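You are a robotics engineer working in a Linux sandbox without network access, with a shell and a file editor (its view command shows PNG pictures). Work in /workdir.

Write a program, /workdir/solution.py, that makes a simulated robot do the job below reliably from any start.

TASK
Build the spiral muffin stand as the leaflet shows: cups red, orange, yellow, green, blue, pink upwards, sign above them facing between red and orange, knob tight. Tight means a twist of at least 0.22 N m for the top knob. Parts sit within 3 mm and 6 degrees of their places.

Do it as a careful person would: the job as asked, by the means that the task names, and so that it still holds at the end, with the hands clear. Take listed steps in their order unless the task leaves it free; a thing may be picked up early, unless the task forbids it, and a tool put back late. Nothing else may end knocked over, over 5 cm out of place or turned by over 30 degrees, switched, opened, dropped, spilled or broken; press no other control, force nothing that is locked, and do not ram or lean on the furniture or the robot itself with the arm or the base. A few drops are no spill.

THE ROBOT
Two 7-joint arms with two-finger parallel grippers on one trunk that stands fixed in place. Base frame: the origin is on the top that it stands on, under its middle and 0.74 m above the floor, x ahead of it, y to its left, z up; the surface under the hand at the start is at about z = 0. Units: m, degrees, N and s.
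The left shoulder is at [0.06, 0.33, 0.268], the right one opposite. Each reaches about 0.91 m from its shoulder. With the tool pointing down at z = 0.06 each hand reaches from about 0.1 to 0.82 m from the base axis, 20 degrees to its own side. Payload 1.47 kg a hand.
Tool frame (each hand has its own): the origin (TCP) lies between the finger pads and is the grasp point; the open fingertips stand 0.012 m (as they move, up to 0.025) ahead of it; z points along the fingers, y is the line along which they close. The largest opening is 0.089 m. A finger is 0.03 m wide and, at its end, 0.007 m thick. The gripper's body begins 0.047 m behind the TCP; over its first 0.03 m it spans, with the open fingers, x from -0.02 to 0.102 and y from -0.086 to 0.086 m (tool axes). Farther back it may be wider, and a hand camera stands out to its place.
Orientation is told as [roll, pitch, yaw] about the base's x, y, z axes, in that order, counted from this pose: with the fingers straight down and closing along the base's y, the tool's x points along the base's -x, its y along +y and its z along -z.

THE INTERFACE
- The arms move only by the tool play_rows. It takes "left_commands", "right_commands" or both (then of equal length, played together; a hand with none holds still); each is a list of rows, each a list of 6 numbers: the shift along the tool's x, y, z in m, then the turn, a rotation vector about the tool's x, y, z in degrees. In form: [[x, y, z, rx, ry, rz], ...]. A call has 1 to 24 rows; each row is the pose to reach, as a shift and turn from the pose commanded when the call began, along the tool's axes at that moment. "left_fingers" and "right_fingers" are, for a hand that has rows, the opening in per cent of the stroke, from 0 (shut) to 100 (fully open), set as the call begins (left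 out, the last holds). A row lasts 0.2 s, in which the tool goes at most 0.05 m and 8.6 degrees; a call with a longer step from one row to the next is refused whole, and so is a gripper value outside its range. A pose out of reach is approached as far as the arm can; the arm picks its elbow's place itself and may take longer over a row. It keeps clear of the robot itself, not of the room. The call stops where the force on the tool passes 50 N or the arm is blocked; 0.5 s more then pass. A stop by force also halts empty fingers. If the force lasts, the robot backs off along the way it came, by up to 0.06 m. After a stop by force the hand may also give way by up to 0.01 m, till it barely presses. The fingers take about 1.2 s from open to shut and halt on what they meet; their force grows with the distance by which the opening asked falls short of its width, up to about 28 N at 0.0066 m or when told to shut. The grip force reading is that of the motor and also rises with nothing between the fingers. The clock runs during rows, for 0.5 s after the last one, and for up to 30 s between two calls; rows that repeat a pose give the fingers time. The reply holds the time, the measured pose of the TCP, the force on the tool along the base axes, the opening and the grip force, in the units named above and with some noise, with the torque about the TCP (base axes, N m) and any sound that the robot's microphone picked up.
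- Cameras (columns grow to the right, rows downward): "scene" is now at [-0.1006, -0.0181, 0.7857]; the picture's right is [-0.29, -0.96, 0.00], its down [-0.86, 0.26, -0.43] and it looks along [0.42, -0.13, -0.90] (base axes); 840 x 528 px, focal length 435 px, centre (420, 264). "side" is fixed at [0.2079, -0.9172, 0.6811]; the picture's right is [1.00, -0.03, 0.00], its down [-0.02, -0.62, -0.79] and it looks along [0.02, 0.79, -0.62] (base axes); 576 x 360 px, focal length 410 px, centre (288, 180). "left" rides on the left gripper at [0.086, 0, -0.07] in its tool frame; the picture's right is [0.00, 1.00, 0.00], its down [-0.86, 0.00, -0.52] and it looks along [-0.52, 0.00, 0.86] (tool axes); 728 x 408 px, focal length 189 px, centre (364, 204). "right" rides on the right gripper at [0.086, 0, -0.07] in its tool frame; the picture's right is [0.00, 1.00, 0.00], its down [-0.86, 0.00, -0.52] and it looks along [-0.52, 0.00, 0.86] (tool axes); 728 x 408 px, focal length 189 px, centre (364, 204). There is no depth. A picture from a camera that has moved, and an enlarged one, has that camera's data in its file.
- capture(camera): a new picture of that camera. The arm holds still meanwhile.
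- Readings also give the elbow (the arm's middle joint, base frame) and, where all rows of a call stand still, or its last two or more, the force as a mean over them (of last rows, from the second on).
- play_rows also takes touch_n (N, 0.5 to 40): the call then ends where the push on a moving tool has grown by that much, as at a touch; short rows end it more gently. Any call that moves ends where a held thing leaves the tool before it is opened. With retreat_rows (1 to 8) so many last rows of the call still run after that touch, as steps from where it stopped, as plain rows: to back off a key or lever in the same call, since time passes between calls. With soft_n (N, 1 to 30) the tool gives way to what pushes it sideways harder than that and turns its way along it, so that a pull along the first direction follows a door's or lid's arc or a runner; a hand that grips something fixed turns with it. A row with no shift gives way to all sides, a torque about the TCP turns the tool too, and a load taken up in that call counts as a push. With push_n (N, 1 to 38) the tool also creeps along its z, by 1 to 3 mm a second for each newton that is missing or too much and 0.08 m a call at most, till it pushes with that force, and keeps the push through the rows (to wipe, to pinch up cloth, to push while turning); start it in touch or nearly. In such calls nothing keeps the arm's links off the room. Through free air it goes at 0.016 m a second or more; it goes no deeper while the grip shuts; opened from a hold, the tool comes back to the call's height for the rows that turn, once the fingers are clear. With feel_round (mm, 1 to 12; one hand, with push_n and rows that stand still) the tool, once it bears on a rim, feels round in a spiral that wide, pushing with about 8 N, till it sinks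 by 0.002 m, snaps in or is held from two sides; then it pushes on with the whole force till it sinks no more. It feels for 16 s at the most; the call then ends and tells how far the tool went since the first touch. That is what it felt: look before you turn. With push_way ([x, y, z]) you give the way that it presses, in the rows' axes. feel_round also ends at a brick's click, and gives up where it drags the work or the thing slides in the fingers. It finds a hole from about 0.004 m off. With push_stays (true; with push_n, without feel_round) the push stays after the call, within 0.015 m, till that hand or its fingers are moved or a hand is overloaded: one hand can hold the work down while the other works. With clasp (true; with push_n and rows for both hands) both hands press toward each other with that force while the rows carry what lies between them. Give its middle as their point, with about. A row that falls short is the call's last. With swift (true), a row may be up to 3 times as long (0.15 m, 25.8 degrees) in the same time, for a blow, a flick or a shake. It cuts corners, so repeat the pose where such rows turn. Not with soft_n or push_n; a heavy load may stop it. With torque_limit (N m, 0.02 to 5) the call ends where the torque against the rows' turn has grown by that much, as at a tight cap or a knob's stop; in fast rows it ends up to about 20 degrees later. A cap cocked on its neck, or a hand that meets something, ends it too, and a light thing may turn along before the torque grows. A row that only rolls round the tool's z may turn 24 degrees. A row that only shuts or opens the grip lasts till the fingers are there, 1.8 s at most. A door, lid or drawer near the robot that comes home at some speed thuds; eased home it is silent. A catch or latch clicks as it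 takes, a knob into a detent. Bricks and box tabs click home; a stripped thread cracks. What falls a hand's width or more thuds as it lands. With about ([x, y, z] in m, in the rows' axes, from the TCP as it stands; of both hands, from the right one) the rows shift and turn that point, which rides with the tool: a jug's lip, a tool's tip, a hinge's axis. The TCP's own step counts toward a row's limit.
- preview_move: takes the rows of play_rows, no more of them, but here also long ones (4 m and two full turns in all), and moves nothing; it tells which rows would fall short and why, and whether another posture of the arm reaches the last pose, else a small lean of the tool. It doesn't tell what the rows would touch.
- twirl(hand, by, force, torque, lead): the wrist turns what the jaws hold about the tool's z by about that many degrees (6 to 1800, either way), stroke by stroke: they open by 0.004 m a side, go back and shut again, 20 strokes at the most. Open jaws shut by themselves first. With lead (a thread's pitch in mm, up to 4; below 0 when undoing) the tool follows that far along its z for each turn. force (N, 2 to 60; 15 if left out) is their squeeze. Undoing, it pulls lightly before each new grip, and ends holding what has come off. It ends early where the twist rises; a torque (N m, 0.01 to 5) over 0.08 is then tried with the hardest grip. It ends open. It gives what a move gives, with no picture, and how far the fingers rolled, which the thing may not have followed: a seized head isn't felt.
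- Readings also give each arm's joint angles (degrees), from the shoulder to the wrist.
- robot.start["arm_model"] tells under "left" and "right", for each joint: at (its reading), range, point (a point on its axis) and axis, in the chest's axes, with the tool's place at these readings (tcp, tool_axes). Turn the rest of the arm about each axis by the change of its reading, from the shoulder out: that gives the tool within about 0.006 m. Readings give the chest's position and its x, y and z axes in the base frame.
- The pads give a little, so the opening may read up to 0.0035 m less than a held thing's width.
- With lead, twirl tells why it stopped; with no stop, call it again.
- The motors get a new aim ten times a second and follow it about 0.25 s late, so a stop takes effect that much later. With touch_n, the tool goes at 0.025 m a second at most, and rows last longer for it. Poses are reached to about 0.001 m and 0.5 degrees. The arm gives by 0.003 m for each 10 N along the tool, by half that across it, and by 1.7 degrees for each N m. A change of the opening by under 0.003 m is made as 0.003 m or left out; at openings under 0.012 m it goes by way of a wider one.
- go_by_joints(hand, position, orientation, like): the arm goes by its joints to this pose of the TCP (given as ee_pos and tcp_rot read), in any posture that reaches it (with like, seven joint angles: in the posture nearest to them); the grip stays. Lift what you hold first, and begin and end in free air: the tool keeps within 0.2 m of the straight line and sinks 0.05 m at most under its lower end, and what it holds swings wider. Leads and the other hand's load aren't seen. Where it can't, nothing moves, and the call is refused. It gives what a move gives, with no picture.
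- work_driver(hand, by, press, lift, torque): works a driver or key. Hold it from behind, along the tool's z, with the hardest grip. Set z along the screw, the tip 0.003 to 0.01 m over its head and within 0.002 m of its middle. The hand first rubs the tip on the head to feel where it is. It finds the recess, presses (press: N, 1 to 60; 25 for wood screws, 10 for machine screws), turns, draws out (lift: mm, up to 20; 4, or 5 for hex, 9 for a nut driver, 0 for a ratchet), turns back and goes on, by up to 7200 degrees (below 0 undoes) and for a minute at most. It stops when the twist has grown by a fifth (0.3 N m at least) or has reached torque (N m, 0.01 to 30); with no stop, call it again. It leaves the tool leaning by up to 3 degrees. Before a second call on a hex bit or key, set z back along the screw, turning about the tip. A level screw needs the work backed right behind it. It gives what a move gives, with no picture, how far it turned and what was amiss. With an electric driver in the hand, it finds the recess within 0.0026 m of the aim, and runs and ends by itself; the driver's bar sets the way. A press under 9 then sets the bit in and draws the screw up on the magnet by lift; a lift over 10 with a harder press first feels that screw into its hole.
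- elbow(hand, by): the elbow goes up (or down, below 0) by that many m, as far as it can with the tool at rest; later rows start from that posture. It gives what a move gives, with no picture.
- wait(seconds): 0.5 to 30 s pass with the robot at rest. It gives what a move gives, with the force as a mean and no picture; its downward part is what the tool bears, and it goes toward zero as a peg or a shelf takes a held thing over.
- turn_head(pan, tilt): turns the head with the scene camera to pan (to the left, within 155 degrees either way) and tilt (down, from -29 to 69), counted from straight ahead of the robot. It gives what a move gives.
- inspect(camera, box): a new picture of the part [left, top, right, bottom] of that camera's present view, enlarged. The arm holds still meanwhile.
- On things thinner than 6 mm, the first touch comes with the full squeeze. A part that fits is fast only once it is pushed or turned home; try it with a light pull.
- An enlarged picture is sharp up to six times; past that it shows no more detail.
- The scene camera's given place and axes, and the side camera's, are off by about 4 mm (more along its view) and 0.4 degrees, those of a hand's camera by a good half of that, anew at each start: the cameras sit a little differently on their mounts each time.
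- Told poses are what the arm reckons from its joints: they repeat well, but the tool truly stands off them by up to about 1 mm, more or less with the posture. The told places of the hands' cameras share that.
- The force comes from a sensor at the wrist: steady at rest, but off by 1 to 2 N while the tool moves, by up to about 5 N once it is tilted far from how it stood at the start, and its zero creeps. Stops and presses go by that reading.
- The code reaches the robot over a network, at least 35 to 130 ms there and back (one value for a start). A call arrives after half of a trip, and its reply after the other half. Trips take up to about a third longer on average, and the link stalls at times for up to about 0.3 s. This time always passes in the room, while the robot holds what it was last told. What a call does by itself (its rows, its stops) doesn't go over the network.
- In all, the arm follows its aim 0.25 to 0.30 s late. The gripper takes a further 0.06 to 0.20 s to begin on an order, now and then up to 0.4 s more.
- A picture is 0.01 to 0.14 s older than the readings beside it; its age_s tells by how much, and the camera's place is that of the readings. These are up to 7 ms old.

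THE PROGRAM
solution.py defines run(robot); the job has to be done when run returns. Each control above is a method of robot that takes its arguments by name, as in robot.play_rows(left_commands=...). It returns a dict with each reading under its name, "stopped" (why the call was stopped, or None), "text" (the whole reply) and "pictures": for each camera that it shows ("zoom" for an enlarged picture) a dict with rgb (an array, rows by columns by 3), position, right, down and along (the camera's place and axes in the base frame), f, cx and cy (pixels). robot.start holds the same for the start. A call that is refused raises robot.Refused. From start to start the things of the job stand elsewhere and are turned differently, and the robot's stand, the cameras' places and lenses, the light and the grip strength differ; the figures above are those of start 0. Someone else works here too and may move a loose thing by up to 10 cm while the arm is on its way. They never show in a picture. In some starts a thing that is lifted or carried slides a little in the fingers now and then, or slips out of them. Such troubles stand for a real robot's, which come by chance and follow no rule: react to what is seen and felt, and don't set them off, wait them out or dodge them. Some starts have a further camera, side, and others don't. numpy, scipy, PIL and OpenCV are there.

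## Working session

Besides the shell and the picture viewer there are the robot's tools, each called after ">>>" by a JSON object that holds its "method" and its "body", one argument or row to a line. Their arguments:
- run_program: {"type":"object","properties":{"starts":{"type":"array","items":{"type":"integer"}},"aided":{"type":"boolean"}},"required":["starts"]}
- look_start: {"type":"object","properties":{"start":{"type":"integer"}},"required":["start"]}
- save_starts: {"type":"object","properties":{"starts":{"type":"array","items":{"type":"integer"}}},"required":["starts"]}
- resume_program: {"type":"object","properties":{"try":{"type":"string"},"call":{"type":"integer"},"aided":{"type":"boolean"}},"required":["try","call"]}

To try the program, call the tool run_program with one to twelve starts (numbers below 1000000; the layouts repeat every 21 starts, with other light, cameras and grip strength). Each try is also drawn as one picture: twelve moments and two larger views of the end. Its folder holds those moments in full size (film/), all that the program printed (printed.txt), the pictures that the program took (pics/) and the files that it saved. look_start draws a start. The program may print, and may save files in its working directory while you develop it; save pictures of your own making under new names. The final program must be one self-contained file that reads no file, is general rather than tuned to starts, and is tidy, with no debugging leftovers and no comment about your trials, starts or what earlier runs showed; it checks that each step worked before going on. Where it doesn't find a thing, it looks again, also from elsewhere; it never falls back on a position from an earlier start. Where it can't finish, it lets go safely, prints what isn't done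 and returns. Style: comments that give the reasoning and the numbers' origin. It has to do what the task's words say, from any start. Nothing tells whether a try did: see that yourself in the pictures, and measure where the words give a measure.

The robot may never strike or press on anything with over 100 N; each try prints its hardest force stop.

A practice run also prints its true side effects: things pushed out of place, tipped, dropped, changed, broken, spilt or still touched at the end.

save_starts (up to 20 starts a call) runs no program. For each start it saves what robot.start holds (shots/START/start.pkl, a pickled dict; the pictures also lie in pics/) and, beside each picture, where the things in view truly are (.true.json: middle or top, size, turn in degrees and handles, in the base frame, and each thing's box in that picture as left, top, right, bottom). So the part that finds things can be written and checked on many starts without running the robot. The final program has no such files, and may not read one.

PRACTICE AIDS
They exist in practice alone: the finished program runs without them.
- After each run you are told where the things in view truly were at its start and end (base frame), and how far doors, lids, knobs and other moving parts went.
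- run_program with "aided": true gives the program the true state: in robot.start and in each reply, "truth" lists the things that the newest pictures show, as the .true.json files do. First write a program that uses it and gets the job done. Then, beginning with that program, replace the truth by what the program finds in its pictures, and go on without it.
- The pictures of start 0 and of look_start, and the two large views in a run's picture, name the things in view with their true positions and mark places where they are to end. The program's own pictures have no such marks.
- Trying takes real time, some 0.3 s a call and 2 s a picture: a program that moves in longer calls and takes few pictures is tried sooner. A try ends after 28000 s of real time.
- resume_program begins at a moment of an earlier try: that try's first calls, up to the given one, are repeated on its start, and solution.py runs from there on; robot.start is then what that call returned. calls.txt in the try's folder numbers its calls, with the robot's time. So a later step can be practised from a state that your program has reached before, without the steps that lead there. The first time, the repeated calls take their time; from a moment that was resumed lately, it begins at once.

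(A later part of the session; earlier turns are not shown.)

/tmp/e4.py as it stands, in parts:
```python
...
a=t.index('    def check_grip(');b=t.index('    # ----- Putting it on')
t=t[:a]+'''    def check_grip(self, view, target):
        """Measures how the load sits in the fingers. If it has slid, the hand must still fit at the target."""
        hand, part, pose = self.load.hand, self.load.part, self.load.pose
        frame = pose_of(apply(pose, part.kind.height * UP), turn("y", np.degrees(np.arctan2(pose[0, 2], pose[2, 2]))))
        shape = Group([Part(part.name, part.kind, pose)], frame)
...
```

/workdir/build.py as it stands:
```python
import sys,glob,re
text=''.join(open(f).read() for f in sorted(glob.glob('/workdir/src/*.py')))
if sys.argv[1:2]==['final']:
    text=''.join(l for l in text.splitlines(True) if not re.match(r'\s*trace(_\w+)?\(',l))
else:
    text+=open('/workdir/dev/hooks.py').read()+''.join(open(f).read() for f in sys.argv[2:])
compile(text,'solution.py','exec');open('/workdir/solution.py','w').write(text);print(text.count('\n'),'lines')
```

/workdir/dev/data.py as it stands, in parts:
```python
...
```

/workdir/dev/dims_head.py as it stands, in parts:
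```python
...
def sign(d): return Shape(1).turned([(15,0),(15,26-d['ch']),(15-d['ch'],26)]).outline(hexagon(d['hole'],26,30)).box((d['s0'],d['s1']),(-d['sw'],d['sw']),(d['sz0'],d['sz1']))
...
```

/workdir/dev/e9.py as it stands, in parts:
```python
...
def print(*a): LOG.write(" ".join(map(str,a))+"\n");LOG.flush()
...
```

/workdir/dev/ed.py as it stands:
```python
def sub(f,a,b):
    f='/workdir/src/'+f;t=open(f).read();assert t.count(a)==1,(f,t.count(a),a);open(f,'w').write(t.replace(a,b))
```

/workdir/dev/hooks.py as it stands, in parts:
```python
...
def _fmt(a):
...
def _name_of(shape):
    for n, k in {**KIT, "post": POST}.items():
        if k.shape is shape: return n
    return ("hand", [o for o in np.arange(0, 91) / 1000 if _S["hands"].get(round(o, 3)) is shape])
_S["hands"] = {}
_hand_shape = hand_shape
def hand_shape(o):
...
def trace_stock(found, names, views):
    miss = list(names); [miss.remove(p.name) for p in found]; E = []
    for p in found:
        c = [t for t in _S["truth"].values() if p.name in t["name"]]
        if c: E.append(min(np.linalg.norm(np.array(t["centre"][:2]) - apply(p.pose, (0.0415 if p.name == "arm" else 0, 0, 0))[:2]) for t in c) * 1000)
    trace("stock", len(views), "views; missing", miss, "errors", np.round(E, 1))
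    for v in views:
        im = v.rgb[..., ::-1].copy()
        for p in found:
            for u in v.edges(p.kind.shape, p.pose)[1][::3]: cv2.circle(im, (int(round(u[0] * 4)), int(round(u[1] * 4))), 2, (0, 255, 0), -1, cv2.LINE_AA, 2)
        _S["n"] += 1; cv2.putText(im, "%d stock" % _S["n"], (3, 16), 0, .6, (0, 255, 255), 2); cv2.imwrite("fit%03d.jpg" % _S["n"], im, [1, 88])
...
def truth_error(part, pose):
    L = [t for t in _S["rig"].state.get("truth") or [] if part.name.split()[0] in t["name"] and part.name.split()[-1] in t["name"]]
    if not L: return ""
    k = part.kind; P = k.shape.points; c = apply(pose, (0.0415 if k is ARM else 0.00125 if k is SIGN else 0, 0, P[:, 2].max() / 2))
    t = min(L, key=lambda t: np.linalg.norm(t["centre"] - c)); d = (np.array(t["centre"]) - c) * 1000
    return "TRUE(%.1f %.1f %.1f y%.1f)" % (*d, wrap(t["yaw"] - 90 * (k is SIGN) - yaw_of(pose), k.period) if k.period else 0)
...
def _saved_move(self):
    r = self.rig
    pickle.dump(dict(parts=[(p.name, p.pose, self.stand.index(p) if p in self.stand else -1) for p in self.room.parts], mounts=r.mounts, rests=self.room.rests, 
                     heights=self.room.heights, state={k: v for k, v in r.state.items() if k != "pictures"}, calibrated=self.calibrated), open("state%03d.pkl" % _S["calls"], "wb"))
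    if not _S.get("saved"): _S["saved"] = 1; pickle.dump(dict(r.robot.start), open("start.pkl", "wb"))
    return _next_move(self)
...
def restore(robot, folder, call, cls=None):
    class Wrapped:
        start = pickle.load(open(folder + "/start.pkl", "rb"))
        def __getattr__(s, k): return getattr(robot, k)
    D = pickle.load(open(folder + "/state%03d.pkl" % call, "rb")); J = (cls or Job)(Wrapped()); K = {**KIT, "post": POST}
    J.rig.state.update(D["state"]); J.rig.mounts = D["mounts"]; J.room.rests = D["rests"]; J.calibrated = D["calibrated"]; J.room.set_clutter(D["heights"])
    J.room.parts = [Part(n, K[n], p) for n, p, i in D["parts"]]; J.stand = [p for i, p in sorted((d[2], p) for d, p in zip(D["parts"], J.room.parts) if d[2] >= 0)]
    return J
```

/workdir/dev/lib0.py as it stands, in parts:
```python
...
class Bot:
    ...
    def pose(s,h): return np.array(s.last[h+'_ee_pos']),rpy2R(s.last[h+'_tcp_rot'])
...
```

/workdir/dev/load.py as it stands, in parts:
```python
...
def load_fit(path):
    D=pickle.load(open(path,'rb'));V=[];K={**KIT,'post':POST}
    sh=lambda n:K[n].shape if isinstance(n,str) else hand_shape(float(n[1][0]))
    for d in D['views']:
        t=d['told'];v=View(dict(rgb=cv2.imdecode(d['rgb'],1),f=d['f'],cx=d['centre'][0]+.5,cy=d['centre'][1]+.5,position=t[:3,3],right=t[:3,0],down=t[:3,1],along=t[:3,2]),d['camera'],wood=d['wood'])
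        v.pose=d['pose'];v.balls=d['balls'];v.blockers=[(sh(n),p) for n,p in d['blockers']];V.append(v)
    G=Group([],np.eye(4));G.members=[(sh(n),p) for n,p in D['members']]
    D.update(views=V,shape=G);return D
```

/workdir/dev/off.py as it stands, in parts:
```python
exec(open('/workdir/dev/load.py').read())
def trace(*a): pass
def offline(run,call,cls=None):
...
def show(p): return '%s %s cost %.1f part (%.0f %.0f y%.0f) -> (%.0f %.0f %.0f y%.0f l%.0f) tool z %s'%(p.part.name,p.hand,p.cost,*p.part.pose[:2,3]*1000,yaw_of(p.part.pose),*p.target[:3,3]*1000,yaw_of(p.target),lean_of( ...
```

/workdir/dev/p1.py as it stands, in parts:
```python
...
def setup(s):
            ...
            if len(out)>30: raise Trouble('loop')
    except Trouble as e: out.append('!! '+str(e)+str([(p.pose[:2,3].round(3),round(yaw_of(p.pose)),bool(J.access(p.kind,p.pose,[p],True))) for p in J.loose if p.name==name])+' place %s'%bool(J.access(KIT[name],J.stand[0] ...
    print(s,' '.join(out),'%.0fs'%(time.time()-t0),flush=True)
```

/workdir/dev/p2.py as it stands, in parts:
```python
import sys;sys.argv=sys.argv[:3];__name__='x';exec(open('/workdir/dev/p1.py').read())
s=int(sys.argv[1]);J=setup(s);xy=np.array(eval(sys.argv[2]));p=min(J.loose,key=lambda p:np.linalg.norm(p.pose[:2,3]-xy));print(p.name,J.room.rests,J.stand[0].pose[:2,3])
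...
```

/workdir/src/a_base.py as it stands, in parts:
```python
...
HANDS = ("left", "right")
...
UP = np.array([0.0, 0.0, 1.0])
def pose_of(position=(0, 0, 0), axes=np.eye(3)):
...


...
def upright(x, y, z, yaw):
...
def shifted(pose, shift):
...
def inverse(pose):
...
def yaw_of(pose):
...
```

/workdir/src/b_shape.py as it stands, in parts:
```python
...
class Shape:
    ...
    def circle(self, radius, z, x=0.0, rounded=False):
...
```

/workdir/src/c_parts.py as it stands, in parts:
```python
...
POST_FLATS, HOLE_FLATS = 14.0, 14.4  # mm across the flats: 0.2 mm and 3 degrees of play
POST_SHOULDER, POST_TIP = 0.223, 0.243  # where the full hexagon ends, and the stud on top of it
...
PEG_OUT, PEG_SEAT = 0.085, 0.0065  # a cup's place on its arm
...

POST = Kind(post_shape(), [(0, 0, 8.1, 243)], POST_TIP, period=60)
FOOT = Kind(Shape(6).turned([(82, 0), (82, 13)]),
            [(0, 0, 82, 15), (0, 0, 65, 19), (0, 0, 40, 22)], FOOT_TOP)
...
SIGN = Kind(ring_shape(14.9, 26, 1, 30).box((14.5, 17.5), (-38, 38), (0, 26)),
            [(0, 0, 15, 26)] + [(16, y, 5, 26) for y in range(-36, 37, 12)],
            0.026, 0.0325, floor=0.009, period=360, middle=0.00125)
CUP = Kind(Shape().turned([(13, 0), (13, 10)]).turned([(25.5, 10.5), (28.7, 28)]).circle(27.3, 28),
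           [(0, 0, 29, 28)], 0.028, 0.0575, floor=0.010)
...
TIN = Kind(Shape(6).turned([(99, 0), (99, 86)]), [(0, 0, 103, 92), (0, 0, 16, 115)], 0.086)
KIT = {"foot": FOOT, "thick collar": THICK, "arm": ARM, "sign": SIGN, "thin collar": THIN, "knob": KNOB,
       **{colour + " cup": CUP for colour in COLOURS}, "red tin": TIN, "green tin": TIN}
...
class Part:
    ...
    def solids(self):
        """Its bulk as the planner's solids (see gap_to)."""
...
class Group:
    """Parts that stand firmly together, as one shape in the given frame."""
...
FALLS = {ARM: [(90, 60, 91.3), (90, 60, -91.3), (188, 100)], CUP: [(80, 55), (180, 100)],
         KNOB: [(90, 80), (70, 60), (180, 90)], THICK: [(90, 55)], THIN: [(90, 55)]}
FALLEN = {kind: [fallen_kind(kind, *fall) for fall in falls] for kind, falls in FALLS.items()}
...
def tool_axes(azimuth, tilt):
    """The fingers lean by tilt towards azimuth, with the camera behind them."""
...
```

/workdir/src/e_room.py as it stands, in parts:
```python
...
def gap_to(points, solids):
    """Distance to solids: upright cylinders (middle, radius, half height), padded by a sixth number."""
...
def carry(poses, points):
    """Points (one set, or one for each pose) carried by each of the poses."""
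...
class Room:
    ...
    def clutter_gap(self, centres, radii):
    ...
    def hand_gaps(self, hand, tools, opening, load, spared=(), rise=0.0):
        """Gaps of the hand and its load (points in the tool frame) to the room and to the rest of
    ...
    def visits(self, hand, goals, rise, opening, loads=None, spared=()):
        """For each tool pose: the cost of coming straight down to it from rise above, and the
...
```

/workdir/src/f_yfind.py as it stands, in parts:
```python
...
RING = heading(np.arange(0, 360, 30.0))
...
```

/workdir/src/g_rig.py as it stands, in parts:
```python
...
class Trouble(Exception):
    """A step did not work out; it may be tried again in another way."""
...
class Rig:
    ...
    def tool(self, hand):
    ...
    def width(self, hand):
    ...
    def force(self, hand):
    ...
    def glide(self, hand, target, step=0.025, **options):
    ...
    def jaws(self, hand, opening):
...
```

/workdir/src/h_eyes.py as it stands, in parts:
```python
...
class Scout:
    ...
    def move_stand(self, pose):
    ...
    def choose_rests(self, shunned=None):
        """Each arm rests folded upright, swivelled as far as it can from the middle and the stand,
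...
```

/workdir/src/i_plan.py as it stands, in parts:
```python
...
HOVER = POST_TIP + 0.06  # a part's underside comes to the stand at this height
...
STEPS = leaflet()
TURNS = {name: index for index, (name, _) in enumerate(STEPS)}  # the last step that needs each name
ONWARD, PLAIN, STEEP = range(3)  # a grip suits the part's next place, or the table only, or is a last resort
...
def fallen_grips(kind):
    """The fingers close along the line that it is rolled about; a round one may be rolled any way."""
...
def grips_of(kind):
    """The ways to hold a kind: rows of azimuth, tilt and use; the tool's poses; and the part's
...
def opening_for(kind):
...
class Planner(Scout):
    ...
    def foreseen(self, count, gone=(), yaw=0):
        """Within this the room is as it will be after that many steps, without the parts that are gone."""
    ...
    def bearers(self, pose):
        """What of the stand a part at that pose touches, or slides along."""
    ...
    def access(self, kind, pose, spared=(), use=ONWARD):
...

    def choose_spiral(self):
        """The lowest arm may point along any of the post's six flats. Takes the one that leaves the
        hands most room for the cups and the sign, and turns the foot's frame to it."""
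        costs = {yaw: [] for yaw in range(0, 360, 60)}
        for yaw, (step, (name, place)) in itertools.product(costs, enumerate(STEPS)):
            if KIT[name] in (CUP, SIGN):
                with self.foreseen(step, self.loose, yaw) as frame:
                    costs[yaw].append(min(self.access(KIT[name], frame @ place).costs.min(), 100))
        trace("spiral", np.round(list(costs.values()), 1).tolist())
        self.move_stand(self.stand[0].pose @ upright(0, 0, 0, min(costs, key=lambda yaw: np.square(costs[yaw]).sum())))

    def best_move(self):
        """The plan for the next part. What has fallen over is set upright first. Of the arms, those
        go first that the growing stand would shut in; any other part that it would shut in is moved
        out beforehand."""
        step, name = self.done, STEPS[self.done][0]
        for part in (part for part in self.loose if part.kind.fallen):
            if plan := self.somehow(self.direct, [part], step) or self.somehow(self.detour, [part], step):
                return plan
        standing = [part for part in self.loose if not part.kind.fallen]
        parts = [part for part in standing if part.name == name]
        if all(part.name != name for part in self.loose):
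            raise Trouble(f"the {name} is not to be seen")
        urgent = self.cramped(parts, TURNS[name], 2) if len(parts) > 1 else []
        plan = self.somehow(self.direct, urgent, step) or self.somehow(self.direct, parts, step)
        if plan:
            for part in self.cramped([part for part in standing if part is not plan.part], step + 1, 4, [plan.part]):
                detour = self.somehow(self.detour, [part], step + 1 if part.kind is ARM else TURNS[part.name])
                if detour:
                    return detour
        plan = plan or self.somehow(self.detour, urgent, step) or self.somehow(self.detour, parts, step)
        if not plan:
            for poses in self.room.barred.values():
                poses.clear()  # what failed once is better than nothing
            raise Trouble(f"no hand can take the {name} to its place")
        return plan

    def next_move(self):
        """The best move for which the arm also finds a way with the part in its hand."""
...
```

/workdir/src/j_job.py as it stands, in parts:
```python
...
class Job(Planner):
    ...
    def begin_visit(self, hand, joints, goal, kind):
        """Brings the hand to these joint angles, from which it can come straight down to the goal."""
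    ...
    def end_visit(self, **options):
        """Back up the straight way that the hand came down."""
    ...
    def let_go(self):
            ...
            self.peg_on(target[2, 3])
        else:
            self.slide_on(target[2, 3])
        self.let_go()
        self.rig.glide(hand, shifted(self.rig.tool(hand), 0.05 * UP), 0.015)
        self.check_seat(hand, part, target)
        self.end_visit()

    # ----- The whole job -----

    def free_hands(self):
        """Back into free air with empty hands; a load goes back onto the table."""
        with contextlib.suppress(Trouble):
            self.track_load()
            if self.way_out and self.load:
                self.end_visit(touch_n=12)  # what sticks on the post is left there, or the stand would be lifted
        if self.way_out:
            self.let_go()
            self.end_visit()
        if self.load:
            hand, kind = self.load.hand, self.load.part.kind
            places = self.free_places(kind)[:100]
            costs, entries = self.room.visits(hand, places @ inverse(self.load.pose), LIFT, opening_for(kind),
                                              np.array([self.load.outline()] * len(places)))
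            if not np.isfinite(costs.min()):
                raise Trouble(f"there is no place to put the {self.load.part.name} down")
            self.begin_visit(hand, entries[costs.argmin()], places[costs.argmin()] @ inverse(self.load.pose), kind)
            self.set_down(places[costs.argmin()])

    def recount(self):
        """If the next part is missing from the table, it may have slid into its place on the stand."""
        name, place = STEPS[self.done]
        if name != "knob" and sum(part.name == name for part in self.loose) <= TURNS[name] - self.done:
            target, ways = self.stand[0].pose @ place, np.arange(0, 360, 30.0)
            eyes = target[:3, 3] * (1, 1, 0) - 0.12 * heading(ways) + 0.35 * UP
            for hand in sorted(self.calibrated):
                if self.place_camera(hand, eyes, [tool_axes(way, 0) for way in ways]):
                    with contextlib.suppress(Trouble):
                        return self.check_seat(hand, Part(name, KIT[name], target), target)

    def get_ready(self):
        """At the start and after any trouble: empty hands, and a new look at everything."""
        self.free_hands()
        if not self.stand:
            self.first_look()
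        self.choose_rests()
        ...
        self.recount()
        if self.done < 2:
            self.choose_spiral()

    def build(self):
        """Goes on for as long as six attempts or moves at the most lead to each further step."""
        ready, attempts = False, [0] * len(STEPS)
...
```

```bash
cd /workdir; python - <<'E'
t=open('dev/hooks.py').read()
t=t.replace('''        if k.shape is shape: return n
''','''        if k.shape is shape: return n
        for i, f in enumerate(FALLEN.get(k, ())):
            if f.shape is shape: return ("fallen", n, i)
''')
t=t.replace('''parts=[(p.name, p.pose, self.stand.index(p) if p in self.stand else -1) for p in self.room.parts],''','''parts=[(p.name, p.pose, self.stand.index(p) if p in self.stand else -1, FALLEN[KIT[p.name]].index(p.kind) if p.kind.fallen else -1) for p in self.room.parts], upset=self.upset,''')
t=t.replace('''J.room.parts = [Part(n, K[n], p) for n, p, i in D["parts"]];''','''J.upset = D.get("upset", set()); J.room.parts = [Part(d[0], K[d[0]] if len(d) < 4 or d[3] < 0 else FALLEN[K[d[0]]][d[3]], d[1]) for d in D["parts"]];''')
t=t.replace('''    if not L: return ""
''','''    if not L or part.kind.fallen: return ""
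''')
t=t.replace('''trace("stock", len(views), "views; missing", miss, "errors", np.round(E, 1))''','''trace("stock", len(views), "views; missing", miss, "errors", np.round(E, 1), "fallen", [(p.name, FALLEN[KIT[p.name]].index(p.kind), _fmt(p.pose)) for p in found if p.kind.fallen])''')
open('dev/hooks.py','w').write(t)
t=open('dev/off.py').read().replace('LIES','FALLEN');open('dev/off.py','w').write(t)
t=open('dev/load.py').read()
t=t.replace("K[n].shape if isinstance(n,str) else hand_shape","K[n].shape if isinstance(n,str) else FALLEN[K[n[1]]][n[2]].shape if n[0]=='fallen' else hand_shape")
t=t.replace("G=Group([],np.eye(4));G.members=[(sh(n),p) for n,p in D['members']]","G=Group.__new__(Group);G.members=[(sh(n),p) for n,p in D['members']]")
open('dev/load.py','w').write(t)
t=open('dev/p1.py').read().replace("[p],True)","[p],STEEP)");open('dev/p1.py','w').write(t)
E
cat > /tmp/t1.py <<'E'
exec(open('/workdir/dev/off.py').read())
import time
J=offline('027_start29',738);t=time.time()
print(show(J.next_move()),time.time()-t)
for k,fs in FALLEN.items():
    for f,spec in zip(fs,FALLS[k]):
        print([n for n in KIT if KIT[n] is k][0],spec,len(fallen_grips(f)),sorted(set(round(g[0][1]) for g in fallen_grips(f))))
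E
python /tmp/t1.py; (timeout 560 python dev/p1.py "[1,3,5,10]" > /tmp/p1a.txt 2>&1 &) ; timeout 560 python dev/p1.py "[12,14,16,18]" > /tmp/p1b.txt 2>&1; cat /tmp/p1a.txt /tmp/p1b.txt
```

```text
thin collar right cost 8.0 part (183 -134 y-0) -> (400 120 0 y0 l0) tool z [ 0.79 -0.21 -0.57] 101.97709679603577
arm (90, 60, 91.3) 17 [-62, -52, -42, -32, -22, -12, -2, 8, 18, 28, 38]
arm (90, 60, -91.3) 17 [-62, -52, -42, -32, -22, -12, -2, 8, 18, 28, 38]
arm (188, 100) 15 [-62, -52, -42, -32, -22, -12, -2, 8, 18, 28, 38]
red cup (80, 55) 22 [-62, -52, -42, -32, -22, -12, -2, 8, 18, 28, 38]
red cup (180, 100) 264 [-62, -52, -42, -32, -22, -12, -2, 8, 18, 28, 38]
knob (90, 80) 22 [-62, -52, -42, -32, -22, -12, -2, 8, 18, 28, 38]
knob (70, 60) 22 [-62, -52, -42, -32, -22, -12, -2, 8, 18, 28, 38]
knob (180, 90) 264 [-62, -52, -42, -32, -22, -12, -2, 8, 18, 28, 38]
thick collar (90, 55) 22 [-62, -52, -42, -32, -22, -12, -2, 8, 18, 28, 38]
thin collar (90, 55) 22 [-62, -52, -42, -32, -22, -12, -2, 8, 18, 28, 38]
Still running in the background as job /tmp/bash_jobs.1000/488084b8dc3c (pid 7197).
```

```bash
cat /tmp/p1a.txt /tmp/p1b.txt
```

```text
1 thiL3 armL1 armL2 armL2 armR2 armL2 armL2 redL1 oraL2 yelL1 greL2 !! no hand can take the blue cup to its place[(array([0.086, 0.065]), -102, True)] place False 137s
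3 thiR1 armR2 armL2 armL2 armL2 [armbL2] armR1 armR2 redL1 oraL2 yelL1 greL2 bluL2 pinL2 sigL1 [thiL3] thiL1 knoL2 228s
5 thiL2 armL1 armR2 armR1 armR2 armL2 armL3 redL1 oraR2 yelR1 greR1 bluL2 pinR1 sigL1 thiR1 knoL2 132s
12 thiL1 armR2 armL2 armR2 armR2 armR3 armR2 redL2 oraR2 yelR1 greR1 bluL2 pinR1 sigL1 thiL1 knoL1 135s
14 thiL3 armR3 armR1 armR1 armR2 armR5 [armbL4] armR2 redR2 oraR1 yelR2 greR1 bluR2 pinR1 sigR2 [thiL3] thiR1 [knoR3] knoR2 184s
16 thiR2 armL1 armR1 armR1 armR2 armR2 armR2 redR2 oraR2 yelR1 greR1 bluR2 pinR2 sigR2 thiL1 knoL3 135s
```

```bash
cd /workdir; cat > /tmp/t2.py <<'E'
import sys; sys.argv=['x','[]']
exec(open('/workdir/dev/p1.py').read())
def trace(*a):
    if a[0]=='spiral': print(np.array(a[1]))
for s in (1,):
    J=setup(s);print(J.stand[0].pose[:2,3],yaw_of(J.stand[0].pose),[(p.name,p.pose[:2,3].round(3)) for p in J.room.parts if p.kind is TIN], J.room.rests)
    H=J.room.heights; im=np.where(np.isinf(H),255,H/0.35*160).astype(np.uint8)[::-1,::-1];im=cv2.cvtColor(cv2.resize(im,None,fx=5,fy=5,interpolation=0),8)
    px=lambda x,y:(int((1.2-y)*500),int((1.0-x)*500))
    for p in J.room.parts:
        for S in p.solids(): cv2.circle(im,px(*S[:2]),int(S[3]*500),(0,255,0),1)
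    for y in(-.33,.33): cv2.circle(im,px(.06,y),25,(0,0,255),2)
    cv2.imwrite('/tmp/a.png',im)
E
python /tmp/t2.py; grep -E "spiral|calibrate" runs/027_start1/log.txt | cut -c1-400
```

```text
[[  0.5   0.4   0.5   0.7 100.    0.5   0.6]
 [  0.4   0.5   0.7 100.    1.    0.3   0.6]
 [  0.6   0.8 100.    1.2   0.4   0.3   0.5]
 [  1.3 100.    1.3   0.5   0.4   0.4   0.6]
 [100.    1.3   0.5   0.4   0.5   0.5   0.6]
 [  1.4   0.5   0.4   0.5   0.7 100.    0.5]]
[0.207 0.255] -89.00000000000001 [('green tin', array([ 0.33 , -0.273])), ('red tin', array([0.319, 0.768]))] {'left': array([-30., -20.,   0.,  55.,   0., 145.,   0.]), 'right': array([-90., -20.,   0.,  55.,   0., 145.,   0.])}
  30.8 #34 calibrate left <206.5 254.3 0.0 y-29.8 l0.0> [900.00 846.98 939.14 mm 0.94 0.88 0.83] [-0.26 0.75 0.32 mm -0.08 -0.04 -0.04]
  93.5 #88 calibrate right <207.5 256.6 0.0 y-29.4 l0.0> [0.9104 0.7888 0.9104 0.8552 0.9004] [0.54 -0.80 3.85 mm 0.29 0.04 -0.11]
  96.7 #92 spiral [[0.4, 0.5, 0.7, 100.0, 1.0, 0.3, 0.6], [0.6, 0.8, 100.0, 1.0, 0.4, 0.3, 0.5], [1.2, 100.0, 1.1, 0.5, 0.4, 0.4, 0.6], [100.0, 1.2, 0.5, 0.4, 0.5, 0.5, 0.6], [1.3, 0.5, 0.4, 0.5, 0.6, 2.8, 0.5], [0.5, 0.4, 0.5, 0.7, 100.0, 0.5, 0.6]]
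```

View /tmp/a.png

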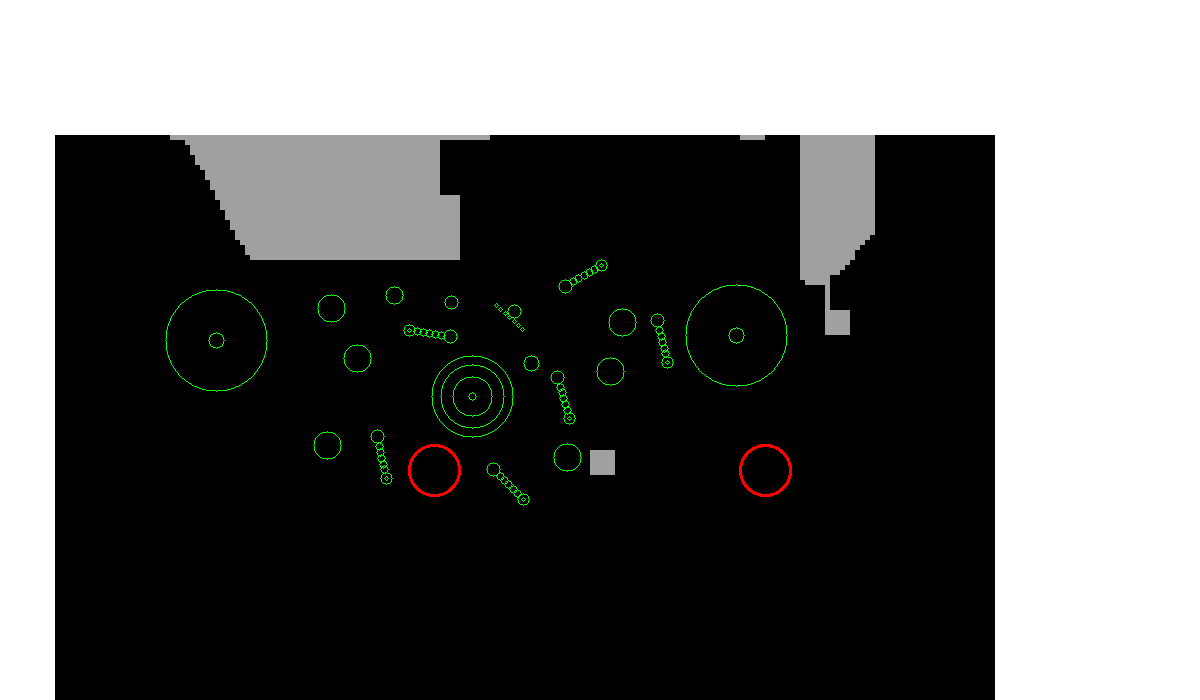

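```bash
cd /workdir; cat > /tmp/t2.py <<'E'
exec(open('/workdir/dev/off.py').read())
import glob
print(sorted(glob.glob('/workdir/runs/027_start1/state*')))
J=offline('027_start1',92)
print(J.stand[0].pose[:2,3],yaw_of(J.stand[0].pose))
for step in (11,12):
  for yaw in range(0,360,60):
    with J.foreseen(step,J.loose,yaw) as frame:
        place=frame@STEPS[step][1]
        if np.hypot(*(place[:2,3]-(.06,.33)))<.09:
            grips,grasps,loads=grips_of(CUP);print(step,place[:3,3],J.access(CUP,place).costs.min())
            for h in HANDS:
                room,robot=J.room.hand_gaps(h,place@grasps,opening_for(CUP),loads,J.bearers(place),HOVER-place[2,3])
                r0,_=J.room.hand_gaps(h,place@grasps,opening_for(CUP),None,J.bearers(place),HOVER-place[2,3])
                print(h,'room max',room.max(),'without load',r0.max(),'robot',robot.max(),np.minimum(r0,robot).max())
E
python /tmp/t2.py
```

```text
['/workdir/runs/027_start1/state092.pkl', '/workdir/runs/027_start1/state142.pkl', '/workdir/runs/027_start1/state195.pkl', '/workdir/runs/027_start1/state245.pkl', '/workdir/runs/027_start1/state298.pkl', '/workdir/runs/027_start1/state344.pkl', '/workdir/runs/027_start1/state392.pkl', '/workdir/runs/027_start1/state442.pkl', '/workdir/runs/027_start1/state491.pkl', '/workdir/runs/027_start1/state544.pkl', '/workdir/runs/027_start1/state627.pkl', '/workdir/runs/027_start1/state691.pkl']
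[0.20750135 0.25662266] -149.40454673377286
11 [0.13345149 0.29835536 0.1505    ] inf
left room max 0.009317779421338896 without load 0.029431574576458078 robot 0.04 0.029431574576458078
right room max -0.024262039615137124 without load 0.029431574576458078 robot -0.01409993313941811 -0.017628137027752927
12 [0.13345149 0.29835536 0.1765    ] inf
left room max 0.009317779421338889 without load 0.04 robot 0.04 0.04
right room max -0.024262039615137187 without load 0.04 robot -0.0140999331394182 -0.016493962595411648
```

```bash
cd /workdir; cat > /tmp/e.py <<'E'
exec(open('/workdir/dev/ed.py').read())
t=open('/workdir/src/i_plan.py').read()
a=t.index('    def choose_spiral(self):');b=t.index('    def best_move(self):')
sub('i_plan.py',t[a:b],'''    def spiral_costs(self, yaw=0):
        """What it will cost to put on each cup that is still to come, and the sign."""
        costs = []
        for step, (name, place) in enumerate(STEPS):
            if step >= self.done and KIT[name] in (CUP, SIGN):
                with self.foreseen(step, self.loose, yaw) as frame:
                    costs.append(min(self.access(KIT[name], frame @ place).costs.min(), 100))
        trace("spiral", yaw, np.round(costs, 1).tolist())
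        return np.array(costs)

    def choose_spiral(self):
        """The lowest arm may point along any of the post's six flats. Takes the one that leaves the
        hands most room, and turns the foot's frame to it."""
        yaw = min(range(0, 360, 60), key=lambda yaw: (self.spiral_costs(yaw) ** 2).sum())
        self.move_stand(self.stand[0].pose @ upright(0, 0, 0, yaw))

    def roomier_place(self):
        """If a peg is too close to a column or anything else that is tall: a free pose for the foot,
        within 45 mm and 25 degrees of its own, that gives the pegs 10 mm more at least. Else None."""
        if self.done > TURNS["pink cup"] or self.spiral_costs().max() < 2.5:
            return None
        ways = [(0, 0, 0), *(reach * way for reach in (0.015, 0.03, 0.045) for way in RING)]
        poses = self.stand[0].pose @ np.array([upright(*way, yaw) for way in ways for yaw in (0, 12, -12, 25, -25)])
        columns = [(*arm.shoulder[:2], 0.15, 0.047, 0.16, 0) for arm in self.rig.arms.values()]
        around = np.r_[self.room.solids(self.stand), self.room.trunk, columns]
        rims, pegs = carry(poses, np.array([0.01 * UP])), carry(poses, PEG_OUT * RING[::2] + 0.1 * UP)
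        free = gap_to(rims, around).min(1) - FOOT.bulk[0][2] / 1000
        tall = around[around[:, 2] + around[:, 4] > 0.05]
        space = np.minimum(gap_to(pegs[:, :, None], tall).min((1, 2)), self.room.clutter_gap(pegs, 0.0))
        best = np.argmax(np.where(free > min(free[0] - 0.001, 0.01), space.clip(None, 0.09) + 0.3 * free.clip(None, 0.03), -1))
        trace("roomier", space[0], space[best], free[0], free[best], poses[best])
        return poses[best] if space[best] > space[0] + 0.01 else None

''')
sub('j_job.py','''    # ----- The whole job -----
''','''    # ----- The whole job -----

    def shift_stand(self, pose):
        """Carries the stand by two flats at the top of its post, 4 mm over the table."""
        rig, foot, options = self.rig, self.stand[0], []
        grasps = np.array([pose_of(POST_SHOULDER * UP, tool_axes(azimuth, 0)) for azimuth in range(30, 360, 60)])
        for hand in HANDS:
            (costs, entries), (onward, _) = (self.room.visits(hand, place @ grasps, 0.08, opening_for(POST), spared=self.stand)
                                             for place in (foot.pose, pose))
            options += zip(costs + onward, [hand] * len(grasps), entries, grasps)
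        cost, hand, joints, grasp = min(options, key=lambda option: option[0])
        if np.isinf(cost):
            return False
        rig.jaws(hand, opening_for(POST))
        self.begin_visit(hand, joints, foot.pose @ grasp, POST)
        if rig.glide(hand, foot.pose @ grasp, 0.005, touch_n=4):
            raise Trouble("something is in the way of the fingers at the post")
        rig.jaws(hand, 0.0)
        trace("post gripped", rig.width(hand), rig.force(hand))
        self.calibrated.clear()
        for place, lift in ((foot.pose, 0.006), (pose, 0.006), (pose, 0.0)):
            stop = rig.glide(hand, shifted(place @ grasp, lift * UP), 0.005)
            trace("  carried", rig.tool(hand), rig.width(hand), rig.force(hand), np.array(rig.state[hand + "_wrist_torque"]))
            self.move_stand(upright(*rig.tool(hand)[:2, 3], 0, yaw_of(rig.tool(hand) @ inverse(grasp))))
            if stop:
                raise Trouble(f"the stand could not be carried: {stop}")
        self.let_go()
        self.end_visit()
        return True
''')
sub('j_job.py','''        if self.done < 2:
            self.choose_spiral()
''','''        if self.done < 2:
            self.choose_spiral()
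        if (place := self.roomier_place()) is not None and self.shift_stand(place):
            self.get_ready()
''')
sub('c_parts.py','POST_TIP, period=60)','POST_TIP, POST_FLATS / 1000, period=60)')
E
python /tmp/e.py
cat > dev/s1.py <<'E'

def run(robot):
    J = restore(robot, "/workdir/runs/027_start1", 92); _S["calls"] = 92; _S["rig"] = J.rig
    try:
        J.choose_rests()
        place = J.roomier_place()
        J.shift_stand(place)
        J.get_ready()
    except Exception: trace(traceback.format_exc()); print("EXC", traceback.format_exc()[-300:])
E
python build.py dev dev/s1.py; sed -n 88,96p runs/027_start1/calls.txt | cut -c1-150
```

```text
2119 lines
88 93.8 s inspect
89 96.7 s go_by_joints
90 96.8 s capture
91 97.1 s inspect
92 97.2 s capture
93 128.5 s play_rows
94 130.6 s go_by_joints
95 132.3 s go_by_joints
96 134.1 s go_by_joints
```

>>> {"method": "resume_program", "body": {
  "try": "027_start1",
  "call": 92
}}

```text
start 1: the program ran to its end; ended at 192 s after 79 calls; force stops 0; side effects: none; picture: runs/032_start1/film.png
truly, at the start (base frame, m): stand foot middle [0.207, 0.255, 0.122], turned -89.0 degrees; thick collar middle [0.41, 0.411, 0.009], turned -94.0 degrees; stand arm middle [0.086, 0.437, 0.013], turned -168.0 degrees; red muffin cup middle [0.258, -0.02, 0.014], turned -79.0 degrees; stand arm middle [0.032, 0.184, 0.013], turned -134.0 degrees; orange muffin cup middle [0.383, 0.537, 0.014], turned -88.0 degrees; stand arm middle [0.333, 0.339, 0.013], turned 81.0 degrees; yellow muffin cup middle [0.356, -0.044, 0.014], turned -83.0 degrees; stand arm middle [0.318, -0.125, 0.013], turned -166.0 degrees; green muffin cup middle [0.109, 0.544, 0.014], turned -96.0 degrees; stand arm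 middle [0.447, 0.034, 0.013], turned -60.0 degrees; blue muffin cup middle [0.086, 0.065, 0.014], turned -102.0 degrees; stand arm middle [0.205, 0.073, 0.013], turned -163.0 degrees; pink muffin cup middle [0.284, 0.486, 0.014], turned -109.0 degrees; name sign middle [0.376, 0.171, 0.013], turned -132.0 degrees; thin collar middle [0.395, 0.296, 0.004], turned 159.0 degrees
truly, at the end (base frame, m): stand foot middle [0.208, 0.225, 0.122], turned -64.0 degrees; thick collar middle [0.41, 0.411, 0.009], turned -94.0 degrees; stand arm middle [0.086, 0.437, 0.013], turned -168.0 degrees; red muffin cup middle [0.258, -0.02, 0.014], turned -79.0 degrees; stand arm middle [0.032, 0.184, 0.013], turned -134.0 degrees; orange muffin cup middle [0.383, 0.537, 0.014], turned -88.0 degrees; stand arm middle [0.333, 0.339, 0.013], turned 81.0 degrees; yellow muffin cup middle [0.356, -0.044, 0.014], turned -83.0 degrees; stand arm middle [0.318, -0.125, 0.013], turned -166.0 degrees; green muffin cup middle [0.109, 0.544, 0.014], turned -96.0 degrees; stand arm middle [0.447, 0.034, 0.013], turned -60.0 degrees; blue muffin cup middle [0.086, 0.065, 0.014], turned -102.0 degrees; stand arm middle [0.205, 0.073, 0.013], turned -163.0 degrees; pink muffin cup middle [0.284, 0.486, 0.014], turned -109.0 degrees; name sign middle [0.376, 0.171, 0.013], turned -132.0 degrees; thin collar middle [0.395, 0.296, 0.004], turned 159.0 degrees
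```

```bash
cd /workdir; cut -c1-220 runs/032_start1/log.txt | grep -v route
```

```text
  96.7 #92 spiral 0 [1.3, 0.5, 0.4, 0.5, 0.6, 100.0, 0.5]
  96.7 #92 roomier 0.03302 0.06728 0.01979 0.01274 <207.8 226.6 0.0 y-124.4 l0.0>
 122.7 #104 post gripped 0.014 [0.7 -4.1 0]
 123.9 #105   carried <206.9 258.3 224.1 y-142.8 l179.7> 0.014 [0.1 0.2 -13.1] [-0.03 0.03 0]
 126.2 #106   carried <208.3 226.0 233.6 y-64.3 l179.9> 0.014 [-0.2 -0.2 -13.4] [-0.01 0.03 0.03]
 127.6 #107   carried <208.1 226.2 223.5 y25.8 l179.8> 0.014 [0 -0.5 -12.4] [-0.05 -0.03 0.01]
 134.1 #114    watch left 0.6129 0.6173 1 [-0.002 -0.003]
 150.5 #134 calibrate left <207.6 224.1 0.0 y-123.8 l0.0> [967.79 856.57 911.41 mm 0.95 0.84 0.87] [-0.51 0.66 -0.21 mm -0.14 0.05 -0.20]
 161.1 #142    swing off right [-39 -7 6 62 -3 125 -13] [-48 -7 13 62 -2 125 -14]
 162.3 #143    swing off right [-22 -2 8 64 -4 118 -19] [-37 -2 23 64 -4 119 -19]
 168.0 #148    watch right 0.5942 0.5972 1 [0.002 0.001]
 187.7 #167 calibrate right <208.4 226.3 0.0 y-124.2 l0.0> [0.8984 0.9103 0.959 0.8947 0.9134] [0.77 -0.84 3.44 mm 0.27 -0.05 0.03]
 191.3 #171 stock 2 views; missing [] errors [] fallen []
 191.3 #171 spiral 0 [0.7, 0.5, 0.5, 0.6, 1.7, 1.0, 0.5]
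 191.3 #171 spiral 60 [0.5, 0.5, 0.6, 1.9, 1.6, 0.4, 0.7]
 191.3 #171 spiral 120 [0.5, 0.6, 2.0, 2.2, 0.5, 0.4, 0.5]
 191.3 #171 spiral 180 [0.7, 2.1, 2.4, 0.6, 0.4, 0.4, 0.5]
 191.3 #171 spiral 240 [100.0, 2.5, 0.6, 0.4, 0.4, 0.4, 0.7]
 191.3 #171 spiral 300 [2.6, 0.6, 0.4, 0.5, 0.5, 1.0, 0.5]
 191.3 #171 spiral 0 [0.7, 0.5, 0.5, 0.6, 1.7, 1.0, 0.5]
```

```bash
cd /workdir; cat > /tmp/e.py <<'E'
exec(open('/workdir/dev/ed.py').read())
t=open('/workdir/src/j_job.py').read()
a=t.index('        self.calibrated.clear()\n        for place, lift');b=t.index('        self.let_go()\n        self.end_visit()\n        return True')
sub('j_job.py',t[a:b],'''        self.calibrated.clear()
        # The stand weighs 13 N, so the table has it back once the push has grown by 8 N.
        for place, lift, options in ((foot.pose, 0.004, {}), (pose, 0.004, {}), (pose, -0.004, {"touch_n": 8})):
            stop = rig.glide(hand, shifted(place @ grasp, lift * UP), 0.002, **options)
            trace("  carried", rig.tool(hand), rig.width(hand), rig.force(hand), np.array(rig.state[hand + "_wrist_torque"]))
            self.move_stand(upright(*rig.tool(hand)[:2, 3], 0, yaw_of(rig.tool(hand) @ inverse(grasp))))
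            if stop and not options:
                raise Trouble(f"the stand could not be carried: {stop}")
''')
E
python /tmp/e.py
cat > dev/s1.py <<'E'

def run(robot):
    J = restore(robot, "/workdir/runs/027_start1", 92); _S["calls"] = 92; _S["rig"] = J.rig
    try:
        J.choose_rests()
        J.shift_stand(shifted(J.stand[0].pose @ upright(0,0,0,25), (0,-0.03,0)))
        J.shift_stand(J.stand[0].pose @ upright(0,0,0,25))
    except Exception: trace(traceback.format_exc()); print("EXC", traceback.format_exc()[-300:])
E
python build.py dev dev/s1.py
```

```text
2119 lines
```

>>> {"method": "resume_program", "body": {
  "try": "027_start1",
  "call": 92
}}

```text
start 1: the program ran to its end; ended at 144 s after 30 calls; force stops 0; side effects: none; picture: runs/033_start1/film.png
truly, at the start (base frame, m): stand foot middle [0.207, 0.255, 0.122], turned -89.0 degrees; thick collar middle [0.41, 0.411, 0.009], turned -94.0 degrees; stand arm middle [0.086, 0.437, 0.013], turned -168.0 degrees; red muffin cup middle [0.258, -0.02, 0.014], turned -79.0 degrees; stand arm middle [0.032, 0.184, 0.013], turned -134.0 degrees; orange muffin cup middle [0.383, 0.537, 0.014], turned -88.0 degrees; stand arm middle [0.333, 0.339, 0.013], turned 81.0 degrees; yellow muffin cup middle [0.356, -0.044, 0.014], turned -83.0 degrees; stand arm middle [0.318, -0.125, 0.013], turned -166.0 degrees; green muffin cup middle [0.109, 0.544, 0.014], turned -96.0 degrees; stand arm middle [0.447, 0.034, 0.013], turned -60.0 degrees; blue muffin cup middle [0.086, 0.065, 0.014], turned -102.0 degrees; stand arm middle [0.205, 0.073, 0.013], turned -163.0 degrees; pink muffin cup middle [0.284, 0.486, 0.014], turned -109.0 degrees; name sign middle [0.376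, 0.171, 0.013], turned -132.0 degrees; thin collar middle [0.395, 0.296, 0.004], turned 159.0 degrees
truly, at the end (base frame, m): stand foot middle [0.208, 0.226, 0.122], turned -40.0 degrees; thick collar middle [0.41, 0.411, 0.009], turned -94.0 degrees; stand arm middle [0.086, 0.437, 0.013], turned -168.0 degrees; red muffin cup middle [0.258, -0.02, 0.014], turned -79.0 degrees; stand arm middle [0.032, 0.184, 0.013], turned -134.0 degrees; orange muffin cup middle [0.383, 0.537, 0.014], turned -88.0 degrees; stand arm middle [0.333, 0.339, 0.013], turned 81.0 degrees; yellow muffin cup middle [0.356, -0.044, 0.014], turned -83.0 degrees; stand arm middle [0.318, -0.125, 0.013], turned -166.0 degrees; green muffin cup middle [0.109, 0.544, 0.014], turned -96.0 degrees; stand arm middle [0.447, 0.034, 0.013], turned -60.0 degrees; blue muffin cup middle [0.086, 0.065, 0.014], turned -102.0 degrees; stand arm middle [0.205, 0.073, 0.013], turned -163.0 degrees; pink muffin cup middle [0.284, 0.486, 0.014], turned -109.0 degrees; name sign middle [0.376, 0.171, 0.013], turned -132.0 degrees; thin collar middle [0.395, 0.296, 0.004], turned 159.0 degrees
```

```bash
cd /workdir; cut -c1-220 runs/033_start1/log.txt | grep -v route
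```

```text
 116.1 #104 post gripped 0.014 [0.2 -3 0.3]
 117.5 #105   carried <207.5 257.5 223.5 y0.5 l179.8> 0.014 [0.8 -2.2 -7.6] [-0.21 -0.05 0]
 121.4 #106   carried <207.4 226.3 229.9 y-63.9 l179.7> 0.014 [0 0.1 -13.1] [-0.01 -0.01 0.01]
 123.5 #107   carried <207.6 227.2 223.1 y-101.4 l179.8> 0.014 [0 0.4 -12.4] [-0.05 0 0.01]
 136.9 #117 post gripped 0.014 [0.2 -1.2 0.3]
 138.1 #118   carried <207.7 227.3 223.2 y25.8 l179.8> 0.014 [1.4 -0.7 -10.2] [-0.1 -0.1 0.02]
 139.9 #119   carried <207.8 227.3 226.2 y13.5 l179.7> 0.014 [-0.3 0.1 -13.2] [0 -0.04 0.01]
 141.4 #120   carried <207.9 226.5 223.6 y13.4 l179.7> 0.014 [1.2 -2.2 -2.8] [-0.02 -0.09 0]
```

```bash
cd /workdir; cat > /tmp/e.py <<'E'
exec(open('/workdir/dev/ed.py').read())
sub('j_job.py','(pose, -0.004, {"touch_n": 8})','(pose, -0.008, {"touch_n": 8})')
E
python /tmp/e.py; ls runs/027_start10/state* runs/027_start28/state* | tr '\n' ' '
cat > dev/r1.py <<'E'

def resume(robot, run, call, ready=True):
    """Goes on with the job from a saved planning state."""
    global Job
    J = restore(robot, "/workdir/runs/" + run, call); _S["calls"] = call; _S["rig"] = J.rig
    if ready:
        get_ready = J.get_ready
        def once(): J.get_ready = get_ready
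        J.get_ready = once
    Job = lambda robot: J
    _run3(robot)
_run3 = run
E
cat > /tmp/mk.sh <<'E'
cd /workdir; printf 'def run(robot): resume(robot, "%s", %s, %s)\n' $1 $2 ${3:-True} > /tmp/r2.py; python build.py dev dev/r1.py /tmp/r2.py $4
E
cp /tmp/mk.sh dev/mk.sh; sh dev/mk.sh 027_start10 784
```

```text
runs/027_start10/state090.pkl runs/027_start10/state1021.pkl runs/027_start10/state1070.pkl runs/027_start10/state141.pkl runs/027_start10/state186.pkl runs/027_start10/state239.pkl runs/027_start10/state303.pkl runs/027_start10/state345.pkl runs/027_start10/state390.pkl runs/027_start10/state412.pkl runs/027_start10/state455.pkl runs/027_start10/state495.pkl runs/027_start10/state535.pkl runs/027_start10/state573.pkl runs/027_start10/state611.pkl runs/027_start10/state647.pkl runs/027_start10/state685.pkl runs/027_start10/state726.pkl runs/027_start10/state750.pkl runs/027_start10/state784.pkl runs/027_start10/state874.pkl runs/027_start10/state923.pkl runs/027_start10/state972.pkl runs/027_start28/state064.pkl runs/027_start28/state1016.pkl runs/027_start28/state115.pkl runs/027_start28/state175.pkl runs/027_start28/state221.pkl runs/027_start28/state266.pkl runs/027_start28/state310.pkl runs/027_start28/state358.pkl runs/027_start28/state400.pkl runs/027_start28/state439.pkl runs/027_start28/state486.pkl runs/027_start28/state525.pkl runs/027_start28/state563.pkl runs/027_start28/state602.pkl runs/027_start28/state641.pkl runs/027_start28/state688.pkl runs/027_start28/state729.pkl runs/027_start28/state820.pkl runs/027_start28/state869.pkl runs/027_start28/state918.pkl runs/027_start28/state967.pkl 2124 lines
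```

>>> {"method": "resume_program", "body": {
  "try": "027_start10",
  "call": 784
}}

```text
start 10: the program ran to its end; ended at 1388 s after 71 calls; force stops 0; side effects: none; picture: runs/034_start10/film.png
truly, at the start (base frame, m): stand foot middle [0.259, 0.234, 0.122], turned -88.0 degrees; thick collar middle [0.298, 0.375, 0.009], turned -120.0 degrees; stand arm middle [0.15, 0.447, 0.013], turned -107.0 degrees; red muffin cup middle [0.308, -0.094, 0.014], turned -108.0 degrees; stand arm middle [0.429, 0.156, 0.013], turned 93.0 degrees; orange muffin cup middle [0.396, 0.436, 0.014], turned 105.0 degrees; stand arm middle [0.183, 0.565, 0.013], turned 166.0 degrees; yellow muffin cup middle [0.414, -0.12, 0.014], turned -71.0 degrees; stand arm middle [0.126, 0.058, 0.013], turned 18.0 degrees; green muffin cup middle [0.225, 0.492, 0.014], turned -90.0 degrees; stand arm middle [0.259, 0.031, 0.013], turned -110.0 degrees; blue muffin cup middle [0.173, -0.122, 0.014], turned -98.0 degrees; stand arm middle [0.609, 0.116, 0.013], turned -58.0 degrees; pink muffin cup middle [0.305, 0.506, 0.014], turned -88.0 degrees; name sign middle [0.445, -0.005, 0.013], turned -89.0 degrees; thin collar middle [0.379, 0.303, 0.004], turned -153.0 degrees
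truly, at the end (base frame, m): stand foot middle [0.259, 0.235, 0.122], turned -88.0 degrees; thick collar middle [0.259, 0.235, 0.031], turned -87.0 degrees; stand arm middle [0.257, 0.276, 0.156], turned 92.0 degrees; red muffin cup middle [0.188, 0.189, 0.061], turned -106.0 degrees; stand arm middle [0.294, 0.257, 0.13], turned 33.0 degrees; orange muffin cup middle [0.274, 0.129, 0.014], turned 117.0 degrees; stand arm middle [0.296, 0.216, 0.104], turned -27.0 degrees; yellow muffin cup middle [0.334, 0.196, 0.113], turned -143.0 degrees; stand arm middle [0.222, 0.254, 0.182], turned 152.0 degrees; green muffin cup middle [0.33, 0.281, 0.138], turned -89.0 degrees; stand arm middle [0.224, 0.212, 0.053], turned -147.0 degrees; blue muffin cup middle [0.256, 0.319, 0.164], turned -37.0 degrees; stand arm middle [0.261, 0.193, 0.079], turned -87.0 degrees; pink muffin cup middle [0.184, 0.274, 0.19], turned -87.0 degrees; name sign middle [0.259, 0.233, 0.208], turned -28.0 degrees; thin collar middle [0.259, 0.234, 0.224], turned -148.0 degrees
The muffin stand is built.
```

```bash
cd /workdir; cut -c1-220 runs/034_start10/log.txt | grep -v route
```

```text
1132.0 #784 PLAN knob right 1.661 <359.0 95.7 0.0 y0.0 l0.0> grasp [0 0 -1]
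1142.3 #790    swing off right [-17 2 12 88 -6 91 49] [-26 2 21 88 -6 91 50]
1147.2 #796 locate knob <358.4 96.5 0.0 y-150.0 l0.0> 0.8707 moved [0.11 -0.96 0.00 mm 0.00 0.00 0.00] 
1150.8 #798 locate knob <358.3 96.3 0.0 y-150.0 l0.0> 0.6724 moved [0.21 0.07 0.00 mm 0.00 0.00 0.00] 
1155.3 #800 gripped 0.0333 28.4 [0.1 -0.7 -0.2] off [0.07 -0.96 0.19 mm -0.20 -0.20 -0.00]
1158.4 #802    swing off right [41 7 18 117 -2 57 90] [36 7 24 117 -3 57 91]
1163.3 #808 in hand knob [0.01 1.24 0.31 mm 0.01 0.06 -0.00] 0.8416 0.0333 
1166.5 #810 in hand knob [-0.21 0.14 -0.00 mm 0.00 0.12 -0.00] 0.82 0.0333 
1166.5 #810 line up knob [0.44 1.07 -0.82 mm 0.00 0.00 0.38] 0.7746 0.738
1171.9 #814   run 0.2427 [-0.5 -0.8 0.8] [0.05 0.05 0] touch
1173.0 #815   feel 0.2427 [-0.5 -1.3 0.5] [0.04 0.04 0]
1174.0 #816   feel 0.2428 [-0.3 -0.3 1] [0.04 0.06 0]
1175.1 #817   feel 0.2427 [-0.6 -0.4 3.2] [0.02 0.03 0]
1178.8 #820   run 0.2433 [-0.6 0.1 1.3] [0.06 0.02 0] touch
1182.4 #823   run 0.2433 [-0.5 0.3 1.6] [0.03 0.02 0.01] touch
1186.1 #826   run 0.2433 [-0.5 0.2 1.4] [0.06 0.01 0.01] touch
1189.7 #829   run 0.2432 [-0.1 0.2 1.3] [0.05 0.06 0.01] touch
1193.3 #832   run 0.2396 [-0.1 0.2 -0.6] [0.14 -0.01 0] 
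1194.4 #833   feel 0.2394 [-0.7 -0.2 0] [0.11 -0.03 0.01]
1195.5 #834   feel 0.2389 [-0.5 0 -0.3] [0.09 0.01 0]
1196.5 #835   feel 0.2379 [0.4 1.4 -0.3] [0.13 -0.11 0]
1197.6 #836   feel 0.2365 [0.2 0.7 0.6] [0.09 -0.03 0.01]
1198.7 #837   feel 0.2365 [1.7 2.3 -0.4] [0.04 0.03 0.03]
1199.7 #838   feel 0.2365 [-0.3 0.1 0.7] [0.08 -0.01 0.01]
1200.8 #839   feel 0.2365 [-0.3 -0.5 3.1] [0.07 0.04 0.01]
1200.8 #839 knob touches <258.2 233.5 236.5 y-146.9 l0.2>
1267.3 #840 twirl None [0.259 0.2341 0.2639] 960
1335.8 #843 twirl None [0.2587 0.2346 0.2618] 900
1375.3 #846    STOP twirl the twist at the wrist rose to the torque asked for
1375.3 #846 twirl the twist at the wrist rose to the torque asked for [0.2585 0.2345 0.2584] 308
1377.8 #849 seat knob [-0.12 -0.18 0.18 mm 0.00 -0.07 0.00] 0.69 
1384.4 #853    swing off right [-19 2 8 60 -3 118 35] [-11 2 0 60 -3 118 35]
1388.4 #855 END real 1425 s
1388.4 #855 watch here min/med 0.5811 0.5853 gain max 0.04083
```

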